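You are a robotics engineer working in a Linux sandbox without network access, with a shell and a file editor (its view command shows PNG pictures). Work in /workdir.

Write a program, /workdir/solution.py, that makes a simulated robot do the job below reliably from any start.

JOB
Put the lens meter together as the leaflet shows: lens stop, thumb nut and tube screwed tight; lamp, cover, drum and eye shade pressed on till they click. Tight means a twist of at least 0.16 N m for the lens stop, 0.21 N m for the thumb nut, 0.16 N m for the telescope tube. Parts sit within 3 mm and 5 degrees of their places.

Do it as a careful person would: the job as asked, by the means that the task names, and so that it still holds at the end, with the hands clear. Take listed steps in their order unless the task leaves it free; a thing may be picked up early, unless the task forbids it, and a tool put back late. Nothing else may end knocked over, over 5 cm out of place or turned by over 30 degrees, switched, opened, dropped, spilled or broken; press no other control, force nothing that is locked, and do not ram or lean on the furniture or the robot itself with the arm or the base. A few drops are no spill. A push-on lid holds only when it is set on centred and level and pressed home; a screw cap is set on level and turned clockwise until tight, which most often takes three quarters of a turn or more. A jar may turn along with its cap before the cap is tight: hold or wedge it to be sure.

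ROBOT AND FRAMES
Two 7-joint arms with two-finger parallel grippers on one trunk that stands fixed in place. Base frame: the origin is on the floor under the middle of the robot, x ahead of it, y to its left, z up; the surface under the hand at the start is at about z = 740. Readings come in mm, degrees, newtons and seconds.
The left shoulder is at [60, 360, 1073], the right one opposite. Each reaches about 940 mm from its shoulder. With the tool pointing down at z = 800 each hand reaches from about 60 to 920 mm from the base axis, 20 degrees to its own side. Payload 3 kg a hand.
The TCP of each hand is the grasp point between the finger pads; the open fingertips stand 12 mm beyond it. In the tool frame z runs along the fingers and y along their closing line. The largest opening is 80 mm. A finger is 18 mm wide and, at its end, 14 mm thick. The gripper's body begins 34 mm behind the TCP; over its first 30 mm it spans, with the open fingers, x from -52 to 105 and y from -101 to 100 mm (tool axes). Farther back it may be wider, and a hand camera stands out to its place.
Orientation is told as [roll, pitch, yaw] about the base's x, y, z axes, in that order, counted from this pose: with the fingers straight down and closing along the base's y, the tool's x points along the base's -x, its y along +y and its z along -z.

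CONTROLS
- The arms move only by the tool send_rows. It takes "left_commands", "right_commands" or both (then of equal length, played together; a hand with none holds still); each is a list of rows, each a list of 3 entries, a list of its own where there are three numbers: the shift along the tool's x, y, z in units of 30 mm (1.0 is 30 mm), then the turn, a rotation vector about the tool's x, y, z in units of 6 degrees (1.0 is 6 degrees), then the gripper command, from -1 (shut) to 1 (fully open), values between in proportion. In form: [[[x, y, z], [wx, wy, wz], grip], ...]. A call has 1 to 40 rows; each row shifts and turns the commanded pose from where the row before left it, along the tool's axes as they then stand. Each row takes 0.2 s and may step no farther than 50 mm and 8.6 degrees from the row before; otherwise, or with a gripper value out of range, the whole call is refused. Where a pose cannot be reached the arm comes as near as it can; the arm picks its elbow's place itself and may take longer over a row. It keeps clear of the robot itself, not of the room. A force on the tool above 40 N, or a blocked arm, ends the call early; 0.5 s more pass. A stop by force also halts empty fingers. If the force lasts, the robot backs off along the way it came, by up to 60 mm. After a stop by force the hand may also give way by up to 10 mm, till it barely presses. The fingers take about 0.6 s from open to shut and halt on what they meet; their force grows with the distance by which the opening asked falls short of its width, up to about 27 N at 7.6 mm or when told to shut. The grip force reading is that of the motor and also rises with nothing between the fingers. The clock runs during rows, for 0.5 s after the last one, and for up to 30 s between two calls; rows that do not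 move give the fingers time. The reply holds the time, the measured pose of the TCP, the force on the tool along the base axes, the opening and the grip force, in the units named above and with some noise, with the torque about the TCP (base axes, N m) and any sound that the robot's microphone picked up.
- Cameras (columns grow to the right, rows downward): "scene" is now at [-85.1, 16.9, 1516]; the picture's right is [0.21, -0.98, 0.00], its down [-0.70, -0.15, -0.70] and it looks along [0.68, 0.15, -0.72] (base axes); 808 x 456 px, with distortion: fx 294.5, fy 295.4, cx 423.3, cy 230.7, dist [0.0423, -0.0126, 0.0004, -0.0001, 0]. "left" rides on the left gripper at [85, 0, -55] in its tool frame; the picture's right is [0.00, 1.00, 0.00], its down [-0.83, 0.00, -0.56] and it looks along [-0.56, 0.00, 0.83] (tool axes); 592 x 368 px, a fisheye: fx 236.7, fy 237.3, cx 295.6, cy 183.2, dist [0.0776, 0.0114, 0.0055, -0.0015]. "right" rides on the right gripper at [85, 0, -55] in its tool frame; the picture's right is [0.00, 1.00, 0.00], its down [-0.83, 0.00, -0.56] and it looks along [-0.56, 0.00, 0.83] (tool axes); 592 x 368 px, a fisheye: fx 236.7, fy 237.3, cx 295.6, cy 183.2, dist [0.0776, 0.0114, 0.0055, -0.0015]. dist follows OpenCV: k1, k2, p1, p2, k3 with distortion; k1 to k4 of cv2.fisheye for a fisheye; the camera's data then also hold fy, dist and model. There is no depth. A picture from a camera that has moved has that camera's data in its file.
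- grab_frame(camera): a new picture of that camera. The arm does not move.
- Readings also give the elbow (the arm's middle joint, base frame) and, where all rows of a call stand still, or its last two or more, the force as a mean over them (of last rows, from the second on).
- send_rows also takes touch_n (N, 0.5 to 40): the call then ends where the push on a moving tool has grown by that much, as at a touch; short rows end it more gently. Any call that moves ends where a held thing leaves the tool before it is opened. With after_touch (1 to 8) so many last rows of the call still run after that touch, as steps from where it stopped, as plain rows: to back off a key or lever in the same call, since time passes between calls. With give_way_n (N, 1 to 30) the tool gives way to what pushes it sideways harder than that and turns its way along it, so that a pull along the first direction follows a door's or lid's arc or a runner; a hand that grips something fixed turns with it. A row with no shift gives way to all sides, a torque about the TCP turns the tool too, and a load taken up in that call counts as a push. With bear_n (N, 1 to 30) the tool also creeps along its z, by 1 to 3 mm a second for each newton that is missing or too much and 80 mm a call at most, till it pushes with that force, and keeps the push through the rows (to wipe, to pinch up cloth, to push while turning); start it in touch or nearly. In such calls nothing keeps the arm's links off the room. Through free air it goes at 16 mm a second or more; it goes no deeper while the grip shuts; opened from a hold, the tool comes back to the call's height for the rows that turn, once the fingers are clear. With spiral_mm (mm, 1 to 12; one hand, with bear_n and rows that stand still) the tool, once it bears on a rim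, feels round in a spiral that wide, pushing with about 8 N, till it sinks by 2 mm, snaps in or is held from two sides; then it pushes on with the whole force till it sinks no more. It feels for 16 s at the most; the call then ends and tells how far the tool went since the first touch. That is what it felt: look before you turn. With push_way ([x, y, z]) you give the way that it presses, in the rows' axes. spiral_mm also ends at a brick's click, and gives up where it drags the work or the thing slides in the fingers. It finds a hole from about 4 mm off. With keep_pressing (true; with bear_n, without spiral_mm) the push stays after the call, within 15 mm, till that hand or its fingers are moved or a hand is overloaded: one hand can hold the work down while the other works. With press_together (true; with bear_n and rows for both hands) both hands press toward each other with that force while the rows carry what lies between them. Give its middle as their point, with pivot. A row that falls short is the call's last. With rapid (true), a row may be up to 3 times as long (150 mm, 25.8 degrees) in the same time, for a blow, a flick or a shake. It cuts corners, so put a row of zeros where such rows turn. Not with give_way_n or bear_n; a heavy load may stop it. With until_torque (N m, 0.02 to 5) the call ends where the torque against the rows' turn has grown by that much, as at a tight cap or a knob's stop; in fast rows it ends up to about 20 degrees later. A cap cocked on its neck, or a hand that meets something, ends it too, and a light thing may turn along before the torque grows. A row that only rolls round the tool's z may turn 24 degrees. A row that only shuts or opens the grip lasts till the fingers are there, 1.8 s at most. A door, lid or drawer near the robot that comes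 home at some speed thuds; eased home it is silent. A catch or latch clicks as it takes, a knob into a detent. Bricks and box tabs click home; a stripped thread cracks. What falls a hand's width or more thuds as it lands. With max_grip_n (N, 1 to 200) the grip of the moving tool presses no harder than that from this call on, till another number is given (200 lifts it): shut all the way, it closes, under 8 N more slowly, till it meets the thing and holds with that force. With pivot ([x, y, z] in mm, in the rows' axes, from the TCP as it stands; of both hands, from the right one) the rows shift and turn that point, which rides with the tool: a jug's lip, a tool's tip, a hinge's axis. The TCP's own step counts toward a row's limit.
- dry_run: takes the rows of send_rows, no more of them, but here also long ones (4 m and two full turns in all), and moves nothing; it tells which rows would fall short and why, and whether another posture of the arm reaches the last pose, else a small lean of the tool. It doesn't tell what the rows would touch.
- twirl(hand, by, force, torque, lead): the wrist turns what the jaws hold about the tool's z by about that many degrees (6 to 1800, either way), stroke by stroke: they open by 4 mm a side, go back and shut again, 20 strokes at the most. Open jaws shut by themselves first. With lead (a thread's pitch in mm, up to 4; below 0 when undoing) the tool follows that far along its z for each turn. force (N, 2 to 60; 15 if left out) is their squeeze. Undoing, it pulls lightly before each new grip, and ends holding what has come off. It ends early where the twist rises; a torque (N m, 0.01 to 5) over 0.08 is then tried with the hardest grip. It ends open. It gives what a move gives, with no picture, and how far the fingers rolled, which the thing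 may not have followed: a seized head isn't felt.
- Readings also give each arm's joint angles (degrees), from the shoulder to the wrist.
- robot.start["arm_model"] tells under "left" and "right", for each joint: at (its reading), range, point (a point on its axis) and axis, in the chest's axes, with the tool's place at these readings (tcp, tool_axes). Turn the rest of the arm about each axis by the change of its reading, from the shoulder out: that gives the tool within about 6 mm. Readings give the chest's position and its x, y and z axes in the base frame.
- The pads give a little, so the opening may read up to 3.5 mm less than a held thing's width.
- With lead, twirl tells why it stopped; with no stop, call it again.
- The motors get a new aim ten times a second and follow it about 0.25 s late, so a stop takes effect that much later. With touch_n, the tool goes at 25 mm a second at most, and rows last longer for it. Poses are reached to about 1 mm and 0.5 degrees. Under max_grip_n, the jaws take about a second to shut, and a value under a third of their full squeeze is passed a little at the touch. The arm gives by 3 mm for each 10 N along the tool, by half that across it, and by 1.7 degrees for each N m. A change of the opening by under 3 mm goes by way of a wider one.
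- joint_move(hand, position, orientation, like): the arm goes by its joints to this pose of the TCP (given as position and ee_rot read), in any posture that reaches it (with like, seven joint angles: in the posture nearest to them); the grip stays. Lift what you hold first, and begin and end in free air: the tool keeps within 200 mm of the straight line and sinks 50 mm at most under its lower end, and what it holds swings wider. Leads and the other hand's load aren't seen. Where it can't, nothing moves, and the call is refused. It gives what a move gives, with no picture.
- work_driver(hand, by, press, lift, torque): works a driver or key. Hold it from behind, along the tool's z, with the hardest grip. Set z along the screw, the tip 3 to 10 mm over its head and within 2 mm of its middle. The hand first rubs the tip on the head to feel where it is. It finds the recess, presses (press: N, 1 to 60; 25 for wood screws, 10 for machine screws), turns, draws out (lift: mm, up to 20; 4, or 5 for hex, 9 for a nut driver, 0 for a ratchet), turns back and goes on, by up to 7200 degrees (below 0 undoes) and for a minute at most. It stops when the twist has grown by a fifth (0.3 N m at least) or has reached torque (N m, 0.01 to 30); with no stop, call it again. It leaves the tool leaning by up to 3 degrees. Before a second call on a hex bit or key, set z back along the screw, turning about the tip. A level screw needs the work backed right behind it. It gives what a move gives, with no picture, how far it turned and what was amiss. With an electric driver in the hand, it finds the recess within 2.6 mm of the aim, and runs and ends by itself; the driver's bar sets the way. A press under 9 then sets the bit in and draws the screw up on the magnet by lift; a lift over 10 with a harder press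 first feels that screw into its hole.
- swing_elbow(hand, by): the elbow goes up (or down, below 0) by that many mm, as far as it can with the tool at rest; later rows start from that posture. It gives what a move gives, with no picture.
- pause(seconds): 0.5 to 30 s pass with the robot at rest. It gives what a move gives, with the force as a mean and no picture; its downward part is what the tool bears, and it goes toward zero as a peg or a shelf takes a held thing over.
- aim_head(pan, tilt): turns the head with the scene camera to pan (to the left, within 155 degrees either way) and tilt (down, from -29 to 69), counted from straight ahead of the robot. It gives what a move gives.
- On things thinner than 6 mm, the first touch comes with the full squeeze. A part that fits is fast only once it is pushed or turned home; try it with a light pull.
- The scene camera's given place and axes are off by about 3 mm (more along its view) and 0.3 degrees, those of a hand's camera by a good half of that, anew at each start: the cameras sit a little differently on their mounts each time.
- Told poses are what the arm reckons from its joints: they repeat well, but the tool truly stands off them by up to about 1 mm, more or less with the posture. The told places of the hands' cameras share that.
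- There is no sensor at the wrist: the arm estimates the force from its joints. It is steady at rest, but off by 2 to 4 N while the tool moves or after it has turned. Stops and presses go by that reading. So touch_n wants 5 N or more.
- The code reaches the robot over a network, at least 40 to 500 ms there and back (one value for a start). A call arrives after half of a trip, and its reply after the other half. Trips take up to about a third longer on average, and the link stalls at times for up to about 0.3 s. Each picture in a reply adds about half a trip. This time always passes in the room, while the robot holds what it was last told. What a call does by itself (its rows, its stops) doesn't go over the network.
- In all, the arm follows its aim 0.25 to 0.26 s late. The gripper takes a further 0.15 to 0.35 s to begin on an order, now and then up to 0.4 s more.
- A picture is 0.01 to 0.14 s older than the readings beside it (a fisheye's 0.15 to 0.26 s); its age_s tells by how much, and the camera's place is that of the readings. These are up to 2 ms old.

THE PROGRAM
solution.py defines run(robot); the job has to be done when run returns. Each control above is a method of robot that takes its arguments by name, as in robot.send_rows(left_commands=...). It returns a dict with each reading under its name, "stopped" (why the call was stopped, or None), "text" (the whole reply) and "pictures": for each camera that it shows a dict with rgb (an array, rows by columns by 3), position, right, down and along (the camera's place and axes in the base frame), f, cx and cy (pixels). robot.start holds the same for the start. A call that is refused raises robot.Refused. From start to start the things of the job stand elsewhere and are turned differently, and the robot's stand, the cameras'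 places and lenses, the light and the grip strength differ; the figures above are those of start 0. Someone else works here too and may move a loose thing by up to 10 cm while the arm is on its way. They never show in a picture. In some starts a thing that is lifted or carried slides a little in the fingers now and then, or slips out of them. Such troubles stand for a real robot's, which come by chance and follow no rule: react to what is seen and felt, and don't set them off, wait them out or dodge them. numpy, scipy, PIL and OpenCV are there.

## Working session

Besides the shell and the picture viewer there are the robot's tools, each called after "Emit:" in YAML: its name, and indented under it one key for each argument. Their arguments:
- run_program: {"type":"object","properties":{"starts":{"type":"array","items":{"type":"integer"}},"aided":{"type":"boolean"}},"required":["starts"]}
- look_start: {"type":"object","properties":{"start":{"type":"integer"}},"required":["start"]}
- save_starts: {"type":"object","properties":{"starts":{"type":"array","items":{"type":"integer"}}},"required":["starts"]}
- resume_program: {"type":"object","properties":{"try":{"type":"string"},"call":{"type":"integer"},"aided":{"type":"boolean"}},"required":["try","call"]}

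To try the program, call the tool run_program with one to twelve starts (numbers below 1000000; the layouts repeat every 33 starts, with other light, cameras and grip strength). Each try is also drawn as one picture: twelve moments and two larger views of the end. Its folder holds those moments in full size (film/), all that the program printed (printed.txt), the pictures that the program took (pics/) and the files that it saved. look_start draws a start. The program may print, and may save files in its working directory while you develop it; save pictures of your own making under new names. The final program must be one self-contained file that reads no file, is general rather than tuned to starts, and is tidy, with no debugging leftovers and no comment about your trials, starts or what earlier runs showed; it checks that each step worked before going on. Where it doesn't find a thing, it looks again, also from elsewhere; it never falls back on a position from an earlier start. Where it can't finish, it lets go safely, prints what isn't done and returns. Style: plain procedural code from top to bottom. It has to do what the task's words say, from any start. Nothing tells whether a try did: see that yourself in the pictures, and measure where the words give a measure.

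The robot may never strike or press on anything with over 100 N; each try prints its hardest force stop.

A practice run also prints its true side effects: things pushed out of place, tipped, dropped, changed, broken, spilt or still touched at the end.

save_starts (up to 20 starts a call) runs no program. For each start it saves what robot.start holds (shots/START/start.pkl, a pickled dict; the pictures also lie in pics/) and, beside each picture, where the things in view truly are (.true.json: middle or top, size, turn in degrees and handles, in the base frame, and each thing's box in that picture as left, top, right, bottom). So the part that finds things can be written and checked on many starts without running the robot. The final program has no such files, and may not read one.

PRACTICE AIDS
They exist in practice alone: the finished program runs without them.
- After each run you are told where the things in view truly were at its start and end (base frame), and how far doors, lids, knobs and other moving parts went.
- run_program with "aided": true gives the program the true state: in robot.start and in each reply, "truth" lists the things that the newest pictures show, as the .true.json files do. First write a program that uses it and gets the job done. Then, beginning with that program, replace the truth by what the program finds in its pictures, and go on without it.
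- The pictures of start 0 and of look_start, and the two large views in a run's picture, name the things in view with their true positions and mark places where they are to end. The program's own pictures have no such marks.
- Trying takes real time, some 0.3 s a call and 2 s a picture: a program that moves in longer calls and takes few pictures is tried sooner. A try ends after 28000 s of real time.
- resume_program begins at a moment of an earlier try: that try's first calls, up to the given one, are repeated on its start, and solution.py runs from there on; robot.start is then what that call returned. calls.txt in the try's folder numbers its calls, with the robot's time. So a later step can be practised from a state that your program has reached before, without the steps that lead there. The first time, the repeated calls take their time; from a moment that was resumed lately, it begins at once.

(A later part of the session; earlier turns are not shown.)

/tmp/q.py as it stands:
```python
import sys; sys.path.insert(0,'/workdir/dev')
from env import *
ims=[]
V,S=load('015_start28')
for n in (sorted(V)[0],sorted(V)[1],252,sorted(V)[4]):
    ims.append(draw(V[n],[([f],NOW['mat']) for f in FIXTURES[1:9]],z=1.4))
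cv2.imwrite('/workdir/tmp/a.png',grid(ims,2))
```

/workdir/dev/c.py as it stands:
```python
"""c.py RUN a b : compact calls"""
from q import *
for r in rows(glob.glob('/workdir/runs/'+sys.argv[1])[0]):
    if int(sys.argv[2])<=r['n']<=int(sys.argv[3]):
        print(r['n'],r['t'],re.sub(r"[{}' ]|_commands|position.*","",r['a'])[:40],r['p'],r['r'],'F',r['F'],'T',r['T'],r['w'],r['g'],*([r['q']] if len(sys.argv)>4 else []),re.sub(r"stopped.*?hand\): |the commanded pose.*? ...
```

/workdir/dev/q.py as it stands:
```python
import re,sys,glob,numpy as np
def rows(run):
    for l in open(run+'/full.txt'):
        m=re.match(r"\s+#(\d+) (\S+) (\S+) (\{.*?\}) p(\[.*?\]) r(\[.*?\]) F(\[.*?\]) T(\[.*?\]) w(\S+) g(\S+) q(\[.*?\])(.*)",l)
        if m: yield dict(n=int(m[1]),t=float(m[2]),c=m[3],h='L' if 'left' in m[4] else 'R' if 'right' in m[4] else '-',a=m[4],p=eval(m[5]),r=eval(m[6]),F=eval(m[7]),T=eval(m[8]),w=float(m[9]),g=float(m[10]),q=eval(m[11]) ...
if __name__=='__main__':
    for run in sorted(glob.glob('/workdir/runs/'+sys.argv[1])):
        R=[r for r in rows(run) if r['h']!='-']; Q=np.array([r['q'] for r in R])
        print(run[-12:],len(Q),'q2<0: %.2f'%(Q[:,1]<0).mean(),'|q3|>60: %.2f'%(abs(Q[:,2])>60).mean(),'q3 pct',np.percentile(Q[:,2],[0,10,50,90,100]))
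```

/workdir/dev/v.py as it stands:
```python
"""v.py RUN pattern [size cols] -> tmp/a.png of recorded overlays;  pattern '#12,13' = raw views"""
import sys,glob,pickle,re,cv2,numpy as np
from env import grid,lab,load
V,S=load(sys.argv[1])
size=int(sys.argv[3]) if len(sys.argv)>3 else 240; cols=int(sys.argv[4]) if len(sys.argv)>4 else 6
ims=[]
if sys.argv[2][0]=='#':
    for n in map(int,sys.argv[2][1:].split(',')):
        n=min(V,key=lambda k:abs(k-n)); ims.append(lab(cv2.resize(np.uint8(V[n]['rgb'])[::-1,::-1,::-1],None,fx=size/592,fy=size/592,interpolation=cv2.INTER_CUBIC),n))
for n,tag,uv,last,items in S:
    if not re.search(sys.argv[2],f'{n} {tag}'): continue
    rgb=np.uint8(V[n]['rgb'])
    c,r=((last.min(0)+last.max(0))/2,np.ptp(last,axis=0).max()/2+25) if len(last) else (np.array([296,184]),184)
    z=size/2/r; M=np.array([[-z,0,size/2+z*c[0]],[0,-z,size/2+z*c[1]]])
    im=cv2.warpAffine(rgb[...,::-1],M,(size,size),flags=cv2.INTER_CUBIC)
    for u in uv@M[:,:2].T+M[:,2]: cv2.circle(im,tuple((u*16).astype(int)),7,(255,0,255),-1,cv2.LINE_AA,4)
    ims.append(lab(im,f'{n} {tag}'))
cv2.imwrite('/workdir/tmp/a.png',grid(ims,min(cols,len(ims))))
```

Emit:
run_program:
  starts: [119,121,126,127,110,117,120,124,128,129,113,99]

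```text
start 119: the program ran to its end; ended at 1371 s after 708 calls; force stops 0; side effects: none; picture: runs/026_start119/film.png
truly, at the start (base frame, mm): meter base middle [664.0, 40.0, 823.0], turned -90.0 degrees; battery middle [704.0, 259.0, 764.0], turned 108.0 degrees; battery middle [498.0, 36.0, 764.0], turned -72.0 degrees; axis wheel middle [802.0, 263.0, 746.0], turned -134.0 degrees; marker pad middle [712.0, 342.0, 747.0], turned -43.0 degrees; lens table middle [616.0, 209.0, 749.0], turned -90.0 degrees; marker arm middle [742.0, -214.0, 750.0], turned -3.0 degrees; marker pin middle [544.0, 371.0, 753.0], turned 119.0 degrees; marker pin middle [667.0, -114.0, 753.0], turned -176.0 degrees; marker pin middle [539.0, 116.0, 753.0], turned 55.0 degrees; telescope bridge middle [563.0, -132.0, 753.0], turned 67.0 degrees; eyepiece middle [630.0, -271.0, 756.0], turned -160.0 degrees; battery cover middle [689.0, 198.0, 751.0], turned 168.0 degrees; target lamp middle [467.0, 325.0, 752.0], turned -60.0 degrees; lens stop middle [598.0, 391.0, 762.0], turned -120.0 degrees; power drum middle [589.0, 327.0, 750.0], turned 103.0 degrees
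truly, at the end (base frame, mm): meter base middle [665.0, 40.0, 823.0], turned -90.0 degrees; axis wheel middle [659.0, 40.0, 786.0], turned -141.0 degrees; marker pad middle [623.0, -17.0, 787.0], turned -90.0 degrees; lens table middle [696.0, 40.0, 837.0], turned -90.0 degrees; marker arm middle [637.0, -17.0, 821.0], turned -90.0 degrees; marker pin middle [623.0, -17.0, 824.0], turned 79.0 degrees; marker pin middle [642.0, -17.0, 824.0], turned 124.0 degrees; marker pin middle [604.0, -17.0, 823.0], turned -76.0 degrees; telescope bridge middle [699.0, 40.0, 878.0], turned -90.0 degrees; eyepiece middle [658.0, 40.0, 913.0], turned -140.0 degrees; battery cover middle [596.0, 84.0, 792.0], turned -91.0 degrees; target lamp middle [658.0, 40.0, 805.0], turned -50.0 degrees; lens stop middle [658.0, 40.0, 815.0], turned 140.0 degrees; power drum middle [654.0, 94.0, 790.0], turned 12.0 degrees; thumb nut middle [736.0, 40.0, 898.0], turned 1.0 degrees; telescope tube middle [658.0, 40.0, 889.0], turned -162.0 degrees
Setback: the nut is not where it was.
All done.

start 121: the program ran to its end; ended at 1322 s after 668 calls; force stops 0; side effects: none; picture: runs/026_start121/film.png
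truly, at the start (base frame, mm): meter base middle [527.0, -356.0, 823.0], turned 96.0 degrees; battery middle [540.0, -96.0, 764.0], turned -84.0 degrees; battery middle [644.0, -232.0, 764.0], turned -153.0 degrees; axis wheel middle [517.0, -486.0, 746.0], turned -88.0 degrees; marker pad middle [756.0, -26.0, 747.0], turned -18.0 degrees; lens table middle [691.0, -114.0, 749.0], turned 146.0 degrees; marker arm middle [689.0, -346.0, 750.0], turned -177.0 degrees; marker pin middle [582.0, -103.0, 753.0], turned 85.0 degrees; marker pin middle [636.0, -177.0, 753.0], turned -113.0 degrees; marker pin middle [469.0, -29.0, 753.0], turned -47.0 degrees; telescope bridge middle [585.0, -574.0, 753.0], turned -95.0 degrees; eyepiece middle [683.0, -693.0, 756.0], turned 45.0 degrees; battery cover middle [452.0, -564.0, 751.0], turned 121.0 degrees; target lamp middle [571.0, -238.0, 752.0], turned -58.0 degrees; lens stop middle [528.0, -46.0, 762.0], turned 20.0 degrees; power drum middle [754.0, -246.0, 750.0], turned 155.0 degrees
truly, at the end (base frame, mm): meter base middle [526.0, -356.0, 823.0], turned 96.0 degrees; axis wheel middle [532.0, -355.0, 786.0], turned -22.0 degrees; marker pad middle [562.0, -294.0, 787.0], turned 95.0 degrees; lens table middle [497.0, -360.0, 837.0], turned 96.0 degrees; marker arm middle [548.0, -296.0, 821.0], turned 96.0 degrees; marker pin middle [562.0, -295.0, 824.0], turned 51.0 degrees; marker pin middle [544.0, -296.0, 824.0], turned -138.0 degrees; marker pin middle [581.0, -292.0, 823.0], turned -132.0 degrees; telescope bridge middle [493.0, -360.0, 878.0], turned 95.0 degrees; eyepiece middle [533.0, -357.0, 913.0], turned 72.0 degrees; battery cover middle [599.0, -392.0, 792.0], turned -85.0 degrees; lens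 stop middle [533.0, -356.0, 815.0], turned 35.0 degrees; power drum middle [542.0, -409.0, 790.0], turned 40.0 degrees; thumb nut middle [456.0, -363.0, 898.0], turned -87.0 degrees; telescope tube middle [533.0, -357.0, 889.0], turned 19.0 degrees; eye shade middle [533.0, -357.0, 931.0], turned -50.0 degrees
Setback: the tube is not where it was.
All done.

start 126: the program ran to its end; ended at 974 s after 609 calls; force stops 0; side effects: none; picture: runs/026_start126/film.png
truly, at the start (base frame, mm): meter base middle [614.0, -160.0, 823.0], turned -90.0 degrees; battery middle [613.0, -53.0, 764.0], turned 110.0 degrees; battery middle [571.0, 57.0, 764.0], turned -85.0 degrees; axis wheel middle [633.0, 20.0, 746.0], turned -115.0 degrees; marker pad middle [549.0, 2.0, 747.0], turned -147.0 degrees; lens table middle [562.0, 177.0, 749.0], turned 142.0 degrees; marker arm middle [556.0, -304.0, 750.0], turned -158.0 degrees; marker pin middle [452.0, -100.0, 753.0], turned -116.0 degrees; marker pin middle [730.0, -57.0, 753.0], turned -150.0 degrees; marker pin middle [706.0, 17.0, 753.0], turned -126.0 degrees; telescope bridge middle [479.0, -404.0, 753.0], turned 90.0 degrees; eyepiece middle [664.0, -352.0, 756.0], turned 100.0 degrees; battery cover middle [763.0, 111.0, 751.0], turned 51.0 degrees; target lamp middle [532.0, 100.0, 752.0], turned -18.0 degrees; lens stop middle [445.0, -232.0, 762.0], turned -50.0 degrees; power drum middle [787.0, -52.0, 750.0], turned 118.0 degrees
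truly, at the end (base frame, mm): meter base middle [614.0, -160.0, 823.0], turned -90.0 degrees; axis wheel middle [607.0, -160.0, 786.0], turned -94.0 degrees; marker pad middle [572.0, -218.0, 787.0], turned -90.0 degrees; lens table middle [644.0, -159.0, 837.0], turned -90.0 degrees; marker arm middle [586.0, -218.0, 821.0], turned -90.0 degrees; marker pin middle [572.0, -218.0, 824.0], turned -146.0 degrees; marker pin middle [553.0, -218.0, 823.0], turned -60.0 degrees; marker pin middle [591.0, -218.0, 824.0], turned -119.0 degrees; telescope bridge middle [648.0, -160.0, 878.0], turned -90.0 degrees; eyepiece middle [607.0, -160.0, 913.0], turned 120.0 degrees; battery cover middle [545.0, -117.0, 792.0], turned 90.0 degrees; lens stop middle [607.0, -160.0, 815.0], turned -30.0 degrees; power drum middle [603.0, -106.0, 790.0], turned 138.0 degrees; thumb nut middle [685.0, -160.0, 898.0], turned 28.0 degrees; telescope tube middle [607.0, -160.0, 889.0], turned 57.0 degrees; eye shade middle [607.0, -160.0, 931.0], turned -121.0 degrees
All done.

start 127: the program ran to its end; ended at 1195 s after 631 calls; force stops 0; side effects: none; picture: runs/026_start127/film.png
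truly, at the start (base frame, mm): meter base middle [628.0, -11.0, 823.0], turned -98.0 degrees; battery middle [505.0, 370.0, 764.0], turned 159.0 degrees; battery middle [469.0, 14.0, 764.0], turned -86.0 degrees; axis wheel middle [655.0, 166.0, 746.0], turned 149.0 degrees; marker pad middle [717.0, 284.0, 747.0], turned -104.0 degrees; lens table middle [714.0, 346.0, 749.0], turned 167.0 degrees; marker arm middle [489.0, -336.0, 750.0], turned 62.0 degrees; marker pin middle [609.0, 248.0, 753.0], turned -95.0 degrees; marker pin middle [651.0, 229.0, 753.0], turned 21.0 degrees; marker pin middle [540.0, 197.0, 753.0], turned 111.0 degrees; telescope bridge middle [625.0, -162.0, 753.0], turned -87.0 degrees; eyepiece middle [449.0, -178.0, 756.0], turned -11.0 degrees; battery cover middle [439.0, 63.0, 751.0], turned 11.0 degrees; target lamp middle [466.0, 374.0, 752.0], turned -18.0 degrees; lens stop middle [597.0, 352.0, 762.0], turned 176.0 degrees; power drum middle [799.0, 261.0, 750.0], turned 72.0 degrees
truly, at the end (base frame, mm): meter base middle [627.0, -11.0, 823.0], turned -98.0 degrees; axis wheel middle [621.0, -10.0, 786.0], turned -140.0 degrees; marker pad middle [577.0, -62.0, 787.0], turned -99.0 degrees; lens table middle [657.0, -15.0, 837.0], turned -99.0 degrees; marker arm middle [591.0, -64.0, 821.0], turned -98.0 degrees; marker pin middle [559.0, -59.0, 823.0], turned -114.0 degrees; marker pin middle [577.0, -62.0, 824.0], turned 14.0 degrees; marker pin middle [596.0, -64.0, 824.0], turned -18.0 degrees; telescope bridge middle [660.0, -15.0, 878.0], turned -99.0 degrees; eyepiece middle [620.0, -10.0, 913.0], turned -31.0 degrees; battery cover middle [565.0, 42.0, 792.0], turned 82.0 degrees; lens stop middle [620.0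, -10.0, 815.0], turned 140.0 degrees; power drum middle [624.0, 44.0, 790.0], turned 13.0 degrees; thumb nut middle [698.0, -21.0, 898.0], turned 33.0 degrees; telescope tube middle [620.0, -9.0, 889.0], turned -90.0 degrees; eye shade middle [620.0, -10.0, 931.0], turned 29.0 degrees
Setback: the eyepiece is not where it was.
All done.

start 110: the program ran to its end; ended at 1361 s after 754 calls; force stops 0; side effects: none; picture: runs/026_start110/film.png
truly, at the start (base frame, mm): meter base middle [511.0, 232.0, 823.0], turned -89.0 degrees; battery middle [533.0, 347.0, 764.0], turned -175.0 degrees; battery middle [504.0, 431.0, 764.0], turned 54.0 degrees; axis wheel middle [353.0, 213.0, 746.0], turned 180.0 degrees; marker pad middle [601.0, 497.0, 747.0], turned -115.0 degrees; lens table middle [709.0, 457.0, 749.0], turned 120.0 degrees; marker arm middle [495.0, 94.0, 750.0], turned -94.0 degrees; marker pin middle [317.0, 328.0, 753.0], turned -35.0 degrees; marker pin middle [542.0, 411.0, 753.0], turned -8.0 degrees; telescope bridge middle [487.0, 20.0, 753.0], turned 81.0 degrees; eyepiece middle [366.0, -5.0, 756.0], turned 37.0 degrees; battery cover middle [444.0, 501.0, 751.0], turned 95.0 degrees; target lamp middle [385.0, 139.0, 752.0], turned 105.0 degrees; lens stop middle [454.0, 393.0, 762.0], turned -154.0 degrees; power drum middle [608.0, 110.0, 750.0], turned 169.0 degrees; thumb nut middle [407.0, -143.0, 747.0], turned -15.0 degrees
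truly, at the end (base frame, mm): meter base middle [511.0, 232.0, 823.0], turned -89.0 degrees; axis wheel middle [505.0, 232.0, 786.0], turned 130.0 degrees; marker pad middle [471.0, 174.0, 787.0], turned -90.0 degrees; lens table middle [541.0, 233.0, 837.0], turned 91.0 degrees; marker arm middle [484.0, 174.0, 821.0], turned -89.0 degrees; marker pin middle [470.0, 174.0, 824.0], turned -73.0 degrees; marker pin middle [451.0, 173.0, 823.0], turned 74.0 degrees; marker pin middle [489.0, 174.0, 824.0], turned -46.0 degrees; telescope bridge middle [544.0, 233.0, 878.0], turned -89.0 degrees; eyepiece middle [504.0, 232.0, 913.0], turned 38.0 degrees; battery cover middle [441.0, 274.0, 792.0], turned 91.0 degrees; lens stop middle [504.0, 232.0, 815.0], turned 68.0 degrees; power drum middle [499.0, 286.0, 790.0], turned 140.0 degrees; thumb nut middle [582.0, 233.0, 898.0], turned -16.0 degrees; telescope tube middle [504.0, 232.0, 889.0], turned 168.0 degrees; eye shade middle [504.0, 232.0, 931.0], turned -160.0 degrees
Setback: the stop slipped.
All done.

start 117: the program ran to its end; ended at 1198 s after 511 calls; force stops 0; side effects: none; picture: runs/026_start117/film.png
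truly, at the start (base frame, mm): meter base middle [678.0, -22.0, 823.0], turned -87.0 degrees; battery middle [566.0, 212.0, 764.0], turned -29.0 degrees; battery middle [523.0, 66.0, 764.0], turned 110.0 degrees; axis wheel middle [523.0, -32.0, 746.0], turned 65.0 degrees; marker pad middle [659.0, 341.0, 747.0], turned -17.0 degrees; lens table middle [868.0, 228.0, 749.0], turned 147.0 degrees; marker arm middle [664.0, -129.0, 750.0], turned -90.0 degrees; marker pin middle [746.0, 85.0, 753.0], turned 85.0 degrees; marker pin middle [612.0, -163.0, 753.0], turned -131.0 degrees; marker pin middle [574.0, 283.0, 753.0], turned 160.0 degrees; telescope bridge middle [577.0, -236.0, 753.0], turned -90.0 degrees; eyepiece middle [681.0, -183.0, 756.0], turned -7.0 degrees; battery cover middle [610.0, 129.0, 751.0], turned 56.0 degrees; target lamp middle [640.0, 265.0, 752.0], turned 54.0 degrees; lens stop middle [810.0, 113.0, 762.0], turned -7.0 degrees; power drum middle [656.0, 212.0, 750.0], turned -145.0 degrees
truly, at the end (base frame, mm): meter base middle [678.0, -22.0, 823.0], turned -87.0 degrees; axis wheel middle [670.0, -23.0, 786.0], turned 68.0 degrees; marker pad middle [638.0, -83.0, 787.0], turned -87.0 degrees; lens table middle [707.0, -21.0, 837.0], turned 93.0 degrees; marker arm middle [647.0, -114.0, 750.0], turned -94.0 degrees; marker pin middle [517.0, -133.0, 753.0], turned -151.0 degrees; marker pin middle [574.0, 283.0, 753.0], turned 160.0 degrees; telescope bridge middle [577.0, -236.0, 753.0], turned -90.0 degrees; eyepiece middle [653.0, -342.0, 756.0], turned -77.0 degrees; battery cover middle [606.0, 17.0, 792.0], turned 93.0 degrees; lens stop middle [671.0, -22.0, 815.0], turned 27.0 degrees; power drum middle [664.0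, 31.0, 790.0], turned 168.0 degrees; thumb nut middle [574.0, -335.0, 747.0], turned -74.0 degrees; telescope tube middle [504.0, -406.0, 762.0], turned -116.0 degrees; eye shade middle [728.0, -310.0, 747.0], turned -60.0 degrees; hand nut middle [523.0, 610.0, 878.0], turned -90.0 degrees
Setback: the fingers did not shut on the arm as meant.
Setback: no hand can take the arm to its place.
Setback: no hand can take the arm to its place.
Setback: no hand can take the arm to its place.
Setback: no hand can take the arm to its place.
Setback: no hand can take the arm to its place.
Setback: no hand can take the arm to its place.
Stopped: the arm could not be fitted.
Not done: the arm is not fitted; the pin is not fitted; the pin is not fitted; the pin is not fitted; the bridge is not fitted; the nut is not fitted; the tube is not fitted; the eyepiece is not fitted; the shade is not fitted.

start 120: the program ran to its end; ended at 1401 s after 654 calls; force stops 0; side effects: none; picture: runs/026_start120/film.png
truly, at the start (base frame, mm): meter base middle [640.0, -147.0, 823.0], turned -90.0 degrees; battery middle [861.0, -71.0, 764.0], turned 64.0 degrees; battery middle [430.0, 139.0, 764.0], turned -117.0 degrees; axis wheel middle [578.0, 28.0, 746.0], turned -158.0 degrees; marker pad middle [713.0, -20.0, 747.0], turned 32.0 degrees; lens table middle [834.0, 80.0, 749.0], turned 69.0 degrees; marker arm middle [637.0, -423.0, 750.0], turned 173.0 degrees; marker pin middle [510.0, -60.0, 753.0], turned 65.0 degrees; marker pin middle [527.0, 176.0, 753.0], turned 90.0 degrees; marker pin middle [671.0, -338.0, 753.0], turned 51.0 degrees; telescope bridge middle [501.0, -370.0, 753.0], turned -89.0 degrees; eyepiece middle [546.0, -272.0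, 756.0], turned 150.0 degrees; battery cover middle [459.0, -122.0, 751.0], turned -17.0 degrees; target lamp middle [555.0, 98.0, 752.0], turned 53.0 degrees; lens stop middle [636.0, 155.0, 762.0], turned -95.0 degrees; power drum middle [800.0, -62.0, 750.0], turned 108.0 degrees
truly, at the end (base frame, mm): meter base middle [640.0, -147.0, 823.0], turned -90.0 degrees; axis wheel middle [632.0, -147.0, 786.0], turned -108.0 degrees; marker pad middle [599.0, -205.0, 787.0], turned 90.0 degrees; lens table middle [669.0, -147.0, 837.0], turned 90.0 degrees; marker arm middle [612.0, -205.0, 821.0], turned -90.0 degrees; marker pin middle [579.0, -205.0, 823.0], turned -64.0 degrees; marker pin middle [617.0, -205.0, 824.0], turned 38.0 degrees; marker pin middle [598.0, -205.0, 824.0], turned 101.0 degrees; telescope bridge middle [673.0, -147.0, 878.0], turned -90.0 degrees; eyepiece middle [633.0, -148.0, 913.0], turned 140.0 degrees; battery cover middle [571.0, -104.0, 792.0], turned 90.0 degrees; lens stop middle [633.0, -147.0, 815.0], turned -124.0 degrees; power drum middle [629.0, -93.0, 790.0], turned 148.0 degrees; thumb nut middle [711.0, -147.0, 898.0], turned 42.0 degrees; telescope tube middle [633.0, -147.0, 889.0], turned 2.0 degrees; eye shade middle [633.0, -148.0, 931.0], turned -122.0 degrees
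All done.

start 124: the program ran to its end; ended at 1389 s after 768 calls; force stops 0; side effects: none; picture: runs/026_start124/film.png
truly, at the start (base frame, mm): meter base middle [714.0, -10.0, 823.0], turned -90.0 degrees; battery middle [764.0, 112.0, 764.0], turned -39.0 degrees; battery middle [536.0, -75.0, 764.0], turned 1.0 degrees; axis wheel middle [653.0, 222.0, 746.0], turned -115.0 degrees; marker pad middle [847.0, 132.0, 747.0], turned 33.0 degrees; lens table middle [836.0, 257.0, 749.0], turned -125.0 degrees; marker arm middle [651.0, -149.0, 750.0], turned 67.0 degrees; marker pin middle [560.0, 19.0, 753.0], turned 178.0 degrees; marker pin middle [545.0, -45.0, 753.0], turned -80.0 degrees; telescope bridge middle [614.0, -240.0, 753.0], turned -102.0 degrees; eyepiece middle [640.0, -417.0, 756.0], turned 173.0 degrees; battery cover middle [697.0, 150.0, 751.0], turned 174.0 degrees; target lamp middle [705.0, 329.0, 752.0], turned -47.0 degrees; lens stop middle [760.0, 243.0, 762.0], turned -36.0 degrees; power drum middle [761.0, 162.0, 750.0], turned -90.0 degrees; thumb nut middle [789.0, -141.0, 747.0], turned 46.0 degrees
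truly, at the end (base frame, mm): meter base middle [714.0, -10.0, 823.0], turned -90.0 degrees; axis wheel middle [707.0, -10.0, 786.0], turned -136.0 degrees; marker pad middle [672.0, -68.0, 787.0], turned 90.0 degrees; lens table middle [744.0, -10.0, 837.0], turned 90.0 degrees; marker arm middle [686.0, -68.0, 821.0], turned -90.0 degrees; marker pin middle [671.0, -67.0, 824.0], turned 178.0 degrees; marker pin middle [690.0, -68.0, 824.0], turned -70.0 degrees; marker pin middle [652.0, -67.0, 823.0], turned -41.0 degrees; telescope bridge middle [747.0, -10.0, 878.0], turned -90.0 degrees; eyepiece middle [707.0, -9.0, 913.0], turned -147.0 degrees; battery cover middle [645.0, 33.0, 792.0], turned -90.0 degrees; lens stop middle [707.0, -10.0, 815.0], turned -56.0 degrees; power drum middle [703.0, 44.0, 790.0], turned -86.0 degrees; thumb nut middle [785.0, -10.0, 898.0], turned 45.0 degrees; telescope tube middle [706.0, -10.0, 889.0], turned 158.0 degrees; eye shade middle [707.0, -9.0, 931.0], turned 143.0 degrees
Setback: the battery slipped.
Setback: the pin is not where it was.
All done.

start 128: the program ran to its end; ended at 1467 s after 758 calls; force stops 3, the hardest at 40 N; side effects: none; picture: runs/026_start128/film.png
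truly, at the start (base frame, mm): meter base middle [632.0, -63.0, 823.0], turned -91.0 degrees; battery middle [735.0, 220.0, 764.0], turned 111.0 degrees; battery middle [488.0, -143.0, 764.0], turned -7.0 degrees; axis wheel middle [552.0, 105.0, 746.0], turned 143.0 degrees; marker pad middle [787.0, 231.0, 747.0], turned -34.0 degrees; lens table middle [804.0, 58.0, 749.0], turned 16.0 degrees; marker arm middle [578.0, -210.0, 750.0], turned -94.0 degrees; marker pin middle [666.0, -185.0, 753.0], turned 122.0 degrees; marker pin middle [499.0, 16.0, 753.0], turned -92.0 degrees; marker pin middle [715.0, -171.0, 753.0], turned 18.0 degrees; telescope bridge middle [619.0, -375.0, 753.0], turned 159.0 degrees; eyepiece middle [472.0, -346.0, 756.0], turned 175.0 degrees; battery cover middle [708.0, 125.0, 751.0], turned 172.0 degrees; target lamp middle [481.0, -20.0, 752.0], turned -140.0 degrees; lens stop middle [552.0, 235.0, 762.0], turned 148.0 degrees; power drum middle [667.0, 193.0, 750.0], turned 140.0 degrees
truly, at the end (base frame, mm): meter base middle [632.0, -63.0, 823.0], turned -91.0 degrees; axis wheel middle [626.0, -63.0, 786.0], turned 151.0 degrees; marker pad middle [589.0, -121.0, 787.0], turned -91.0 degrees; lens table middle [662.0, -65.0, 837.0], turned -92.0 degrees; marker arm middle [603.0, -121.0, 821.0], turned -91.0 degrees; marker pin middle [608.0, -120.0, 824.0], turned 51.0 degrees; marker pin middle [589.0, -120.0, 824.0], turned 140.0 degrees; marker pin middle [570.0, -121.0, 823.0], turned -112.0 degrees; telescope bridge middle [666.0, -64.0, 878.0], turned -91.0 degrees; eyepiece middle [626.0, -63.0, 913.0], turned -157.0 degrees; battery cover middle [564.0, -19.0, 792.0], turned -92.0 degrees; lens stop middle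 [625.0, -63.0, 815.0], turned 126.0 degrees; power drum middle [622.0, -9.0, 790.0], turned 68.0 degrees; thumb nut middle [703.0, -65.0, 898.0], turned -26.0 degrees; telescope tube middle [625.0, -63.0, 889.0], turned 83.0 degrees; eye shade middle [626.0, -63.0, 931.0], turned -79.0 degrees
Setback: the left hand did not get where it was sent.
Setback: the left hand did not get where it was sent.
Setback: the left hand did not get where it was sent.
All done.

start 129: the program ran to its end; ended at 1265 s after 649 calls; force stops 0; side effects: none; picture: runs/026_start129/film.png
truly, at the start (base frame, mm): meter base middle [614.0, 40.0, 823.0], turned -90.0 degrees; battery middle [738.0, 269.0, 764.0], turned -24.0 degrees; battery middle [542.0, 347.0, 764.0], turned 86.0 degrees; axis wheel middle [585.0, 286.0, 746.0], turned 33.0 degrees; marker pad middle [556.0, 188.0, 747.0], turned 16.0 degrees; lens table middle [782.0, 129.0, 749.0], turned 12.0 degrees; marker arm middle [475.0, -94.0, 750.0], turned 24.0 degrees; marker pin middle [461.0, 127.0, 753.0], turned -29.0 degrees; marker pin middle [714.0, 332.0, 753.0], turned 78.0 degrees; marker pin middle [468.0, 10.0, 753.0], turned 138.0 degrees; telescope bridge middle [549.0, -193.0, 753.0], turned -88.0 degrees; eyepiece middle [501.0, -270.0, 756.0], turned 30.0 degrees; battery cover middle [649.0, 173.0, 751.0], turned 155.0 degrees; target lamp middle [420.0, 272.0, 752.0], turned 146.0 degrees; lens stop middle [801.0, 254.0, 762.0], turned -71.0 degrees; power drum middle [467.0, 74.0, 750.0], turned -117.0 degrees
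truly, at the end (base frame, mm): meter base middle [615.0, 40.0, 823.0], turned -91.0 degrees; axis wheel middle [608.0, 39.0, 786.0], turned 152.0 degrees; marker pad middle [573.0, -17.0, 787.0], turned 89.0 degrees; lens table middle [645.0, 39.0, 837.0], turned -91.0 degrees; marker arm middle [586.0, -18.0, 821.0], turned -91.0 degrees; marker pin middle [553.0, -17.0, 823.0], turned 54.0 degrees; marker pin middle [572.0, -18.0, 824.0], turned 37.0 degrees; marker pin middle [591.0, -18.0, 824.0], turned 115.0 degrees; telescope bridge middle [648.0, 40.0, 878.0], turned -91.0 degrees; eyepiece middle [608.0, 40.0, 913.0], turned 59.0 degrees; battery cover middle [547.0, 84.0, 792.0], turned -92.0 degrees; lens stop middle [608.0, 40.0, 815.0], turned -96.0 degrees; power drum middle [605.0, 94.0, 790.0], turned -148.0 degrees; thumb nut middle [686.0, 38.0, 898.0], turned -26.0 degrees; telescope tube middle [608.0, 41.0, 889.0], turned -140.0 degrees; eye shade middle [608.0, 40.0, 931.0], turned -73.0 degrees
All done.

start 113: the program ran to its end; ended at 1001 s after 604 calls; force stops 0; side effects: none; picture: runs/026_start113/film.png
truly, at the start (base frame, mm): meter base middle [630.0, -166.0, 823.0], turned -89.0 degrees; battery middle [498.0, -76.0, 764.0], turned 8.0 degrees; battery middle [713.0, 60.0, 764.0], turned -113.0 degrees; axis wheel middle [810.0, -45.0, 746.0], turned 166.0 degrees; marker pad middle [721.0, 198.0, 747.0], turned 78.0 degrees; lens table middle [631.0, 146.0, 749.0], turned 168.0 degrees; marker arm middle [465.0, -284.0, 750.0], turned 48.0 degrees; marker pin middle [672.0, 104.0, 753.0], turned -143.0 degrees; marker pin middle [633.0, 10.0, 753.0], turned -147.0 degrees; marker pin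 middle [509.0, 56.0, 753.0], turned 41.0 degrees; telescope bridge middle [547.0, -378.0, 753.0], turned -94.0 degrees; eyepiece middle [576.0, -473.0, 756.0], turned -88.0 degrees; battery cover middle [452.0, -207.0, 751.0], turned -171.0 degrees; target lamp middle [832.0, 70.0, 752.0], turned 10.0 degrees; lens stop middle [577.0, 46.0, 762.0], turned 135.0 degrees; power drum middle [453.0, -144.0, 750.0], turned -59.0 degrees
truly, at the end (base frame, mm): meter base middle [629.0, -166.0, 823.0], turned -89.0 degrees; axis wheel middle [623.0, -167.0, 786.0], turned 177.0 degrees; marker pad middle [588.0, -225.0, 787.0], turned -90.0 degrees; lens table middle [660.0, -166.0, 837.0], turned 91.0 degrees; marker arm middle [602.0, -225.0, 821.0], turned -89.0 degrees; marker pin middle [608.0, -225.0, 824.0], turned 168.0 degrees; marker pin middle [588.0, -225.0, 824.0], turned -168.0 degrees; marker pin middle [569.0, -225.0, 823.0], turned -34.0 degrees; telescope bridge middle [663.0, -166.0, 878.0], turned -89.0 degrees; eyepiece middle [622.0, -167.0, 913.0], turned -57.0 degrees; battery cover middle [560.0, -125.0, 792.0], turned -89.0 degrees; lens stop middle [622.0, -166.0, 815.0], turned 137.0 degrees; power drum middle [618.0, -113.0, 790.0], turned -58.0 degrees; thumb nut middle [700.0, -165.0, 898.0], turned -160.0 degrees; telescope tube middle [622.0, -167.0, 889.0], turned 88.0 degrees; eye shade middle [622.0, -167.0, 931.0], turned -129.0 degrees
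All done.

start 99: the program ran to its end; ended at 1224 s after 682 calls; force stops 0; side effects: none; picture: runs/026_start99/film.png
truly, at the start (base frame, mm): meter base middle [733.0, 152.0, 823.0], turned -86.0 degrees; battery middle [831.0, 274.0, 764.0], turned 104.0 degrees; battery middle [522.0, 260.0, 764.0], turned 116.0 degrees; axis wheel middle [654.0, 454.0, 746.0], turned 101.0 degrees; marker pad middle [583.0, 125.0, 747.0], turned -143.0 degrees; lens table middle [912.0, 357.0, 749.0], turned 20.0 degrees; marker arm middle [580.0, 14.0, 750.0], turned -55.0 degrees; marker pin middle [691.0, -25.0, 753.0], turned 165.0 degrees; marker pin middle [645.0, 10.0, 753.0], turned 149.0 degrees; marker pin middle [761.0, 361.0, 753.0], turned 177.0 degrees; telescope bridge middle [713.0, -104.0, 753.0], turned 86.0 degrees; eyepiece middle [740.0, -15.0, 756.0], turned 162.0 degrees; battery cover middle [724.0, 280.0, 751.0], turned -11.0 degrees; target lamp middle [891.0, 476.0, 752.0], turned 133.0 degrees; lens stop middle [579.0, 187.0, 762.0], turned -115.0 degrees; power drum middle [705.0, 378.0, 750.0], turned 167.0 degrees
truly, at the end (base frame, mm): meter base middle [734.0, 152.0, 823.0], turned -87.0 degrees; axis wheel middle [728.0, 152.0, 786.0], turned 74.0 degrees; marker pad middle [696.0, 92.0, 787.0], turned -87.0 degrees; lens table middle [764.0, 153.0, 837.0], turned -86.0 degrees; marker arm middle [710.0, 93.0, 821.0], turned -87.0 degrees; marker pin middle [677.0, 91.0, 823.0], turned 128.0 degrees; marker pin middle [696.0, 92.0, 824.0], turned 113.0 degrees; marker pin middle [715.0, 93.0, 824.0], turned -180.0 degrees; telescope bridge middle [768.0, 154.0, 878.0], turned -87.0 degrees;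 eyepiece middle [727.0, 151.0, 913.0], turned 173.0 degrees; battery cover middle [663.0, 191.0, 792.0], turned 93.0 degrees; lens stop middle [727.0, 152.0, 815.0], turned -112.0 degrees; power drum middle [720.0, 205.0, 790.0], turned 111.0 degrees; thumb nut middle [805.0, 156.0, 898.0], turned 176.0 degrees; telescope tube middle [727.0, 151.0, 889.0], turned -46.0 degrees; eye shade middle [727.0, 151.0, 931.0], turned 85.0 degrees
Setback: the eyepiece is not where it was.
All done.
```

```bash
cd /workdir; grep -n -A14 "^arm" runs/026_start117/log.txt | cut -c1-170 | head -40; grep -n "VIA\|SETB" runs/026_start117/log.txt | cut -c1-150; echo; grep -n -B5 "SETBACK" runs/026_start128/log.txt | cut -c1-190; grep -n -A8 "^table" runs/026_start128/log.txt | tail -18 | cut -c1-150
```

```text
102:arm #266 t=430.0 right pitch 0->-0 yaw 66->80 w20 cost 21.1 SLANT [-24.   5. -25.] VIA [ 544.3  -136.51]
103-  above 0.88 [1.08 0.2 ]
104-  near 0.84 [-0.27  0.09]
105-  width 0.0 off [ 0.25 -1.    2.1 ] [ 0.1 -0.2  0.2]
106-SETBACK 277 the fingers did not shut on the arm as meant
107-base scores [np.float64(0.68)]
108-found base 0 [688. -22. 771.] 
109-     lead 0.74 arm [ 652.64 -114.5   747.55]
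110-     lead 0.7 arm [ 653.22 -115.52  750.39]
111-     lead 0.69 arm [ 652.69 -115.    749.5 ]
112-  inspect [ 652.64 -114.5   747.55] 300
113-     maybe arm 0.77 [ 653. -114.  748.] 
114-     maybe arm 0.77 [ 653. -114.  748.] 
115-found arm 0.77 [ 653. -114.  748.] 
116-missing []
102:arm #266 t=430.0 right pitch 0->-0 yaw 66->80 w20 cost 21.1 SLANT [-24.   5. -25.] VIA [ 544.3  -136.51]
106:SETBACK 277 the fingers did not shut on the arm as meant
117:eyepiece #309 t=531.9 right pitch 0->-0 yaw 70->-0 w29.6 cost 3.2  VIA [ 654.1  -341.44]
121:pin #324 t=587.4 right pitch 0->-0 yaw 50->30 w10 cost 3.5  VIA [ 518.34 -131.93]
125:SETBACK 340 no hand can take the arm to its place
136:SETBACK 371 no hand can take the arm to its place
147:SETBACK 404 no hand can take the arm to its place
158:SETBACK 435 no hand can take the arm to its place
169:SETBACK 468 no hand can take the arm to its place
180:SETBACK 499 no hand can take the arm to its place

84-  tighten 0.9 3 0.71 0.3
85-  seated 0.74 0.74 [ 0.7  0.7 -1. ]
86-table #231 t=379.0 left pitch -0->-0 yaw 16->-20 w14 cost 19.9 SLANT [-24.   0.  -0.] VIA [617.58 148.75]
87-  above 0.82 [1.19 1.56]
88-    #236 the force on the tool passed its limit at 40 N (the readings are from after the stop); the commanded pose is now the measured one 
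89:SETBACK 237 the left hand did not get where it was sent
--
99-missing []
100-table #269 t=460.4 left pitch -0->-0 yaw -164->-20 w14 cost 20.2 SLANT [-24.   0.   0.] VIA [617.58 148.75]
101-  dry row 3, 4, 5, 6, 7, 8, 9, 10, 11 (row 3: the arm is stretched; short by 2.0 mm and 15.0 degrees; another posture of the arm reaches the last pose)
102-  above 0.77 [ 0.03 -0.14]
103-    #275 the force on the tool passed its limit at 40 N (the readings are from after the stop); the commanded pose is now the measured one 
104:SETBACK 276 the left hand did not get where it was sent
--
113-found table 0.84 [803.  58. 749.] 
114-missing []
115-table #307 t=574.3 left pitch -8->-8 yaw 41->-20 w14 cost 20.4 SLANT [16.  3. 25.] VIA [617.58 148.75]
116-  above 0.85 [-0.    0.11]
117-    #311 the force on the tool passed its limit at 40 N (the readings are from after the stop); the commanded pose is now the measured one 
118:SETBACK 312 the left hand did not get where it was sent
121-     lead 0.75 table [803.14  56.43 749.  ]
122-     lead 0.75 table [803.14  56.43 749.  ]
123-     lead 0.69 table [807.    55.47 747.  ]
--
129:table #343 t=674.5 left pitch 0->-0 yaw -9->-20 w14 cost 19.3 SLANT [-16.   3. -25.] VIA [617.58 148.75]
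130-  above 0.81 [0.28 0.01]
131-  near 0.74 [ 0.09 -0.06]
132-  width 13.0 off [-0.1  -0.24  0.17] [-0.    0.28 -0.11]
133-  slant [0.36 0.22 0.11 0.1  0.1  0.09 0.06 0.04 0.04 0.03 0.03 0.03 0.02]
134:table #360 t=727.7 left pitch 8->8 yaw -20->-91 w14 cost 5.4  
135-  above 0.86 [ 0.44 -0.73]
136-  near 0.68 [-0.   -0.07]
137-  width 13.6 off [-0.09  0.07  0.28] [ 0.13 -0.    0.22]
138-  in hand 0.76 [-0.08 -0.24 -0.14] 0.1 13.6
139-  base 0.7 [-0.76 -0.18  0.05] [-0.   -0.1  -0.18]
140-  down [ 0.12 -0.37  0.19] [-1.2  0.7  5.4]  
141-  seated 0.77 0.77 [ 0.7 -0.7 -0.5]
142-pad #379 t=752.7 left pitch 8->8 yaw 56->-1 w18 cost 3.1  
```

```bash
cd /workdir && python dev/c.py 026_start117 272 278 | cut -c1-220; echo; python dev/c.py 026_start128 234 237| cut -c1-220;  python dev/c.py 026_start128 273 276| cut -c1-220; python dev/c.py 026_start128 309 312| cut -c1-220; python dev/c.py 026_start128 345 352| cut -c1-220; cd dev;  OMP_NUM_THREADS=1 python v.py 026_start128 '#235,274,310,346,348,353' 560 3; cp ../tmp/a.png ../tmp/b.png; OMP_NUM_THREADS=1 python v.py 026_start117 '#272,274,303' 560 3
```

```text
272 450.8 right:7 [700.2, -129.3, 777.5] [24.1, 0.1, 65.7] F [0.0, -1.3, -1.5] T [0.31, 0.08, 0.07] 40.9 0.1   
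274 452.2 right:2 [700.2, -129.5, 775.5] [24.1, 0.1, 65.7] F [0.0, -1.4, -0.7] T [0.46, -0.03, 0.09] 40.9 0.1   
275 453.5 right:3,touch_n:9 [700.2, -129.7, 765.7] [24.1, 0.1, 65.7] F [0.9, 1.6, -0.7] T [-0.35, 0.14, 0.0] 40.9 0.1   
276 454.9 right:2,max_grip_n:200 [701.2, -130.1, 768.6] [24.1, 0.1, 65.7] F [-0.5, 0.3, 6.3] T [-0.23, 0.08, -0.01] 0.0 24.2   
277 456.8 right:2 [701.1, -130.1, 768.5] [24.2, 0.1, 65.7] F [-0.1, 0.2, 0.0] T [-0.18, 0.0, -0.11] 28.1 0.1   
278 458.4 seconds:1 [701.1, -130.1, 768.5] [24.1, 0.1, 65.7] F [-0.2, 0.4, -0.1] T [-0.16, -0.02, -0.08] 28.1 0.1   

234 389.8 left:15 [825.8, 68.7, 864.5] [-23.7, 0.1, 15.8] F [1.5, 2.3, -0.1] T [-0.2, 0.27, -0.36] 80.0 0.0   
236 391.5 left:7 [826.1, 68.6, 849.6] [-24.2, -0.5, 15.6] F [1.2, 1.9, -0.6] T [-0.3, 0.21, -0.28] 31.0 0.0  ~the force on the tool passed its limit at 40 N (the readings are from after the stop); ~
237 392.3 left:1 [826.8, 69.8, 848.9] [-24.2, -0.3, 15.6] F [0.7, 2.4, 0.1] T [-0.15, 0.15, -0.18] 31.0 0.0   
273 499.3 left:30 [801.9, 64.3, 864.2] [24.1, -0.1, -164.4] F [-3.1, -4.3, 2.1] T [0.21, -0.22, 0.43] 80.0 0.1   
275 501.3 left:7 [801.3, 62.9, 811.1] [24.4, 0.0, -164.6] F [-3.1, -4.0, 1.7] T [0.34, -0.12, 0.42] 31.3 0.1  ~the force on the tool passed its limit at 40 N (the readings are from after the stop); ~
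276 502.1 left:1 [800.4, 60.8, 812.5] [24.2, -0.1, -164.5] F [-2.7, -4.3, 1.5] T [0.28, -0.06, 0.29] 31.3 0.0   
309 603.9 left:19 [800.9, 60.8, 862.8] [-16.4, 7.7, 38.5] F [1.4, 4.0, -0.7] T [-0.3, 0.17, -0.47] 80.0 0.0   
311 605.7 left:7 [800.8, 60.7, 840.1] [-17.0, 7.5, 38.3] F [2.1, 4.4, -1.0] T [-0.4, 0.22, -0.55] 34.7 0.2  ~the force on the tool passed its limit at 40 N (the readings are from after the stop); ~
312 606.5 left:1 [802.2, 62.8, 839.0] [-16.9, 7.5, 38.3] F [1.9, 3.4, -1.4] T [-0.26, 0.29, -0.39] 34.7 0.1   
345 708.9 left:29 [780.0, 54.5, 861.8] [-16.4, -0.1, -9.5] F [-0.1, 2.0, 0.5] T [-0.15, -0.04, -0.19] 79.7 0.0   
347 711.4 left:7 [779.8, 54.7, 776.2] [-16.3, -0.2, -9.5] F [0.1, 1.1, -0.7] T [-0.21, -0.03, -0.18] 35.3 0.1   
349 712.8 left:2 [779.6, 54.6, 774.4] [-16.3, -0.2, -9.5] F [-0.3, 1.6, -2.0] T [-0.29, -0.01, -0.18] 35.3 0.1   
350 714.2 left:4,touch_n:9 [779.7, 54.4, 761.3] [-16.3, -0.2, -9.5] F [1.5, -0.7, 1.7] T [0.15, 0.08, -0.03] 35.3 0.0   
351 715.7 left:2,max_grip_n:200 [780.0, 54.7, 761.6] [-16.0, -0.3, -9.2] F [0.1, -0.6, 2.0] T [0.06, 0.0, 0.04] 13.0 40.6   
352 716.7 left:2 [780.0, 54.4, 773.8] [-16.0, -0.1, -9.2] F [0.6, -0.4, 0.5] T [0.17, 0.18, -0.02] 13.0 40.9   
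```

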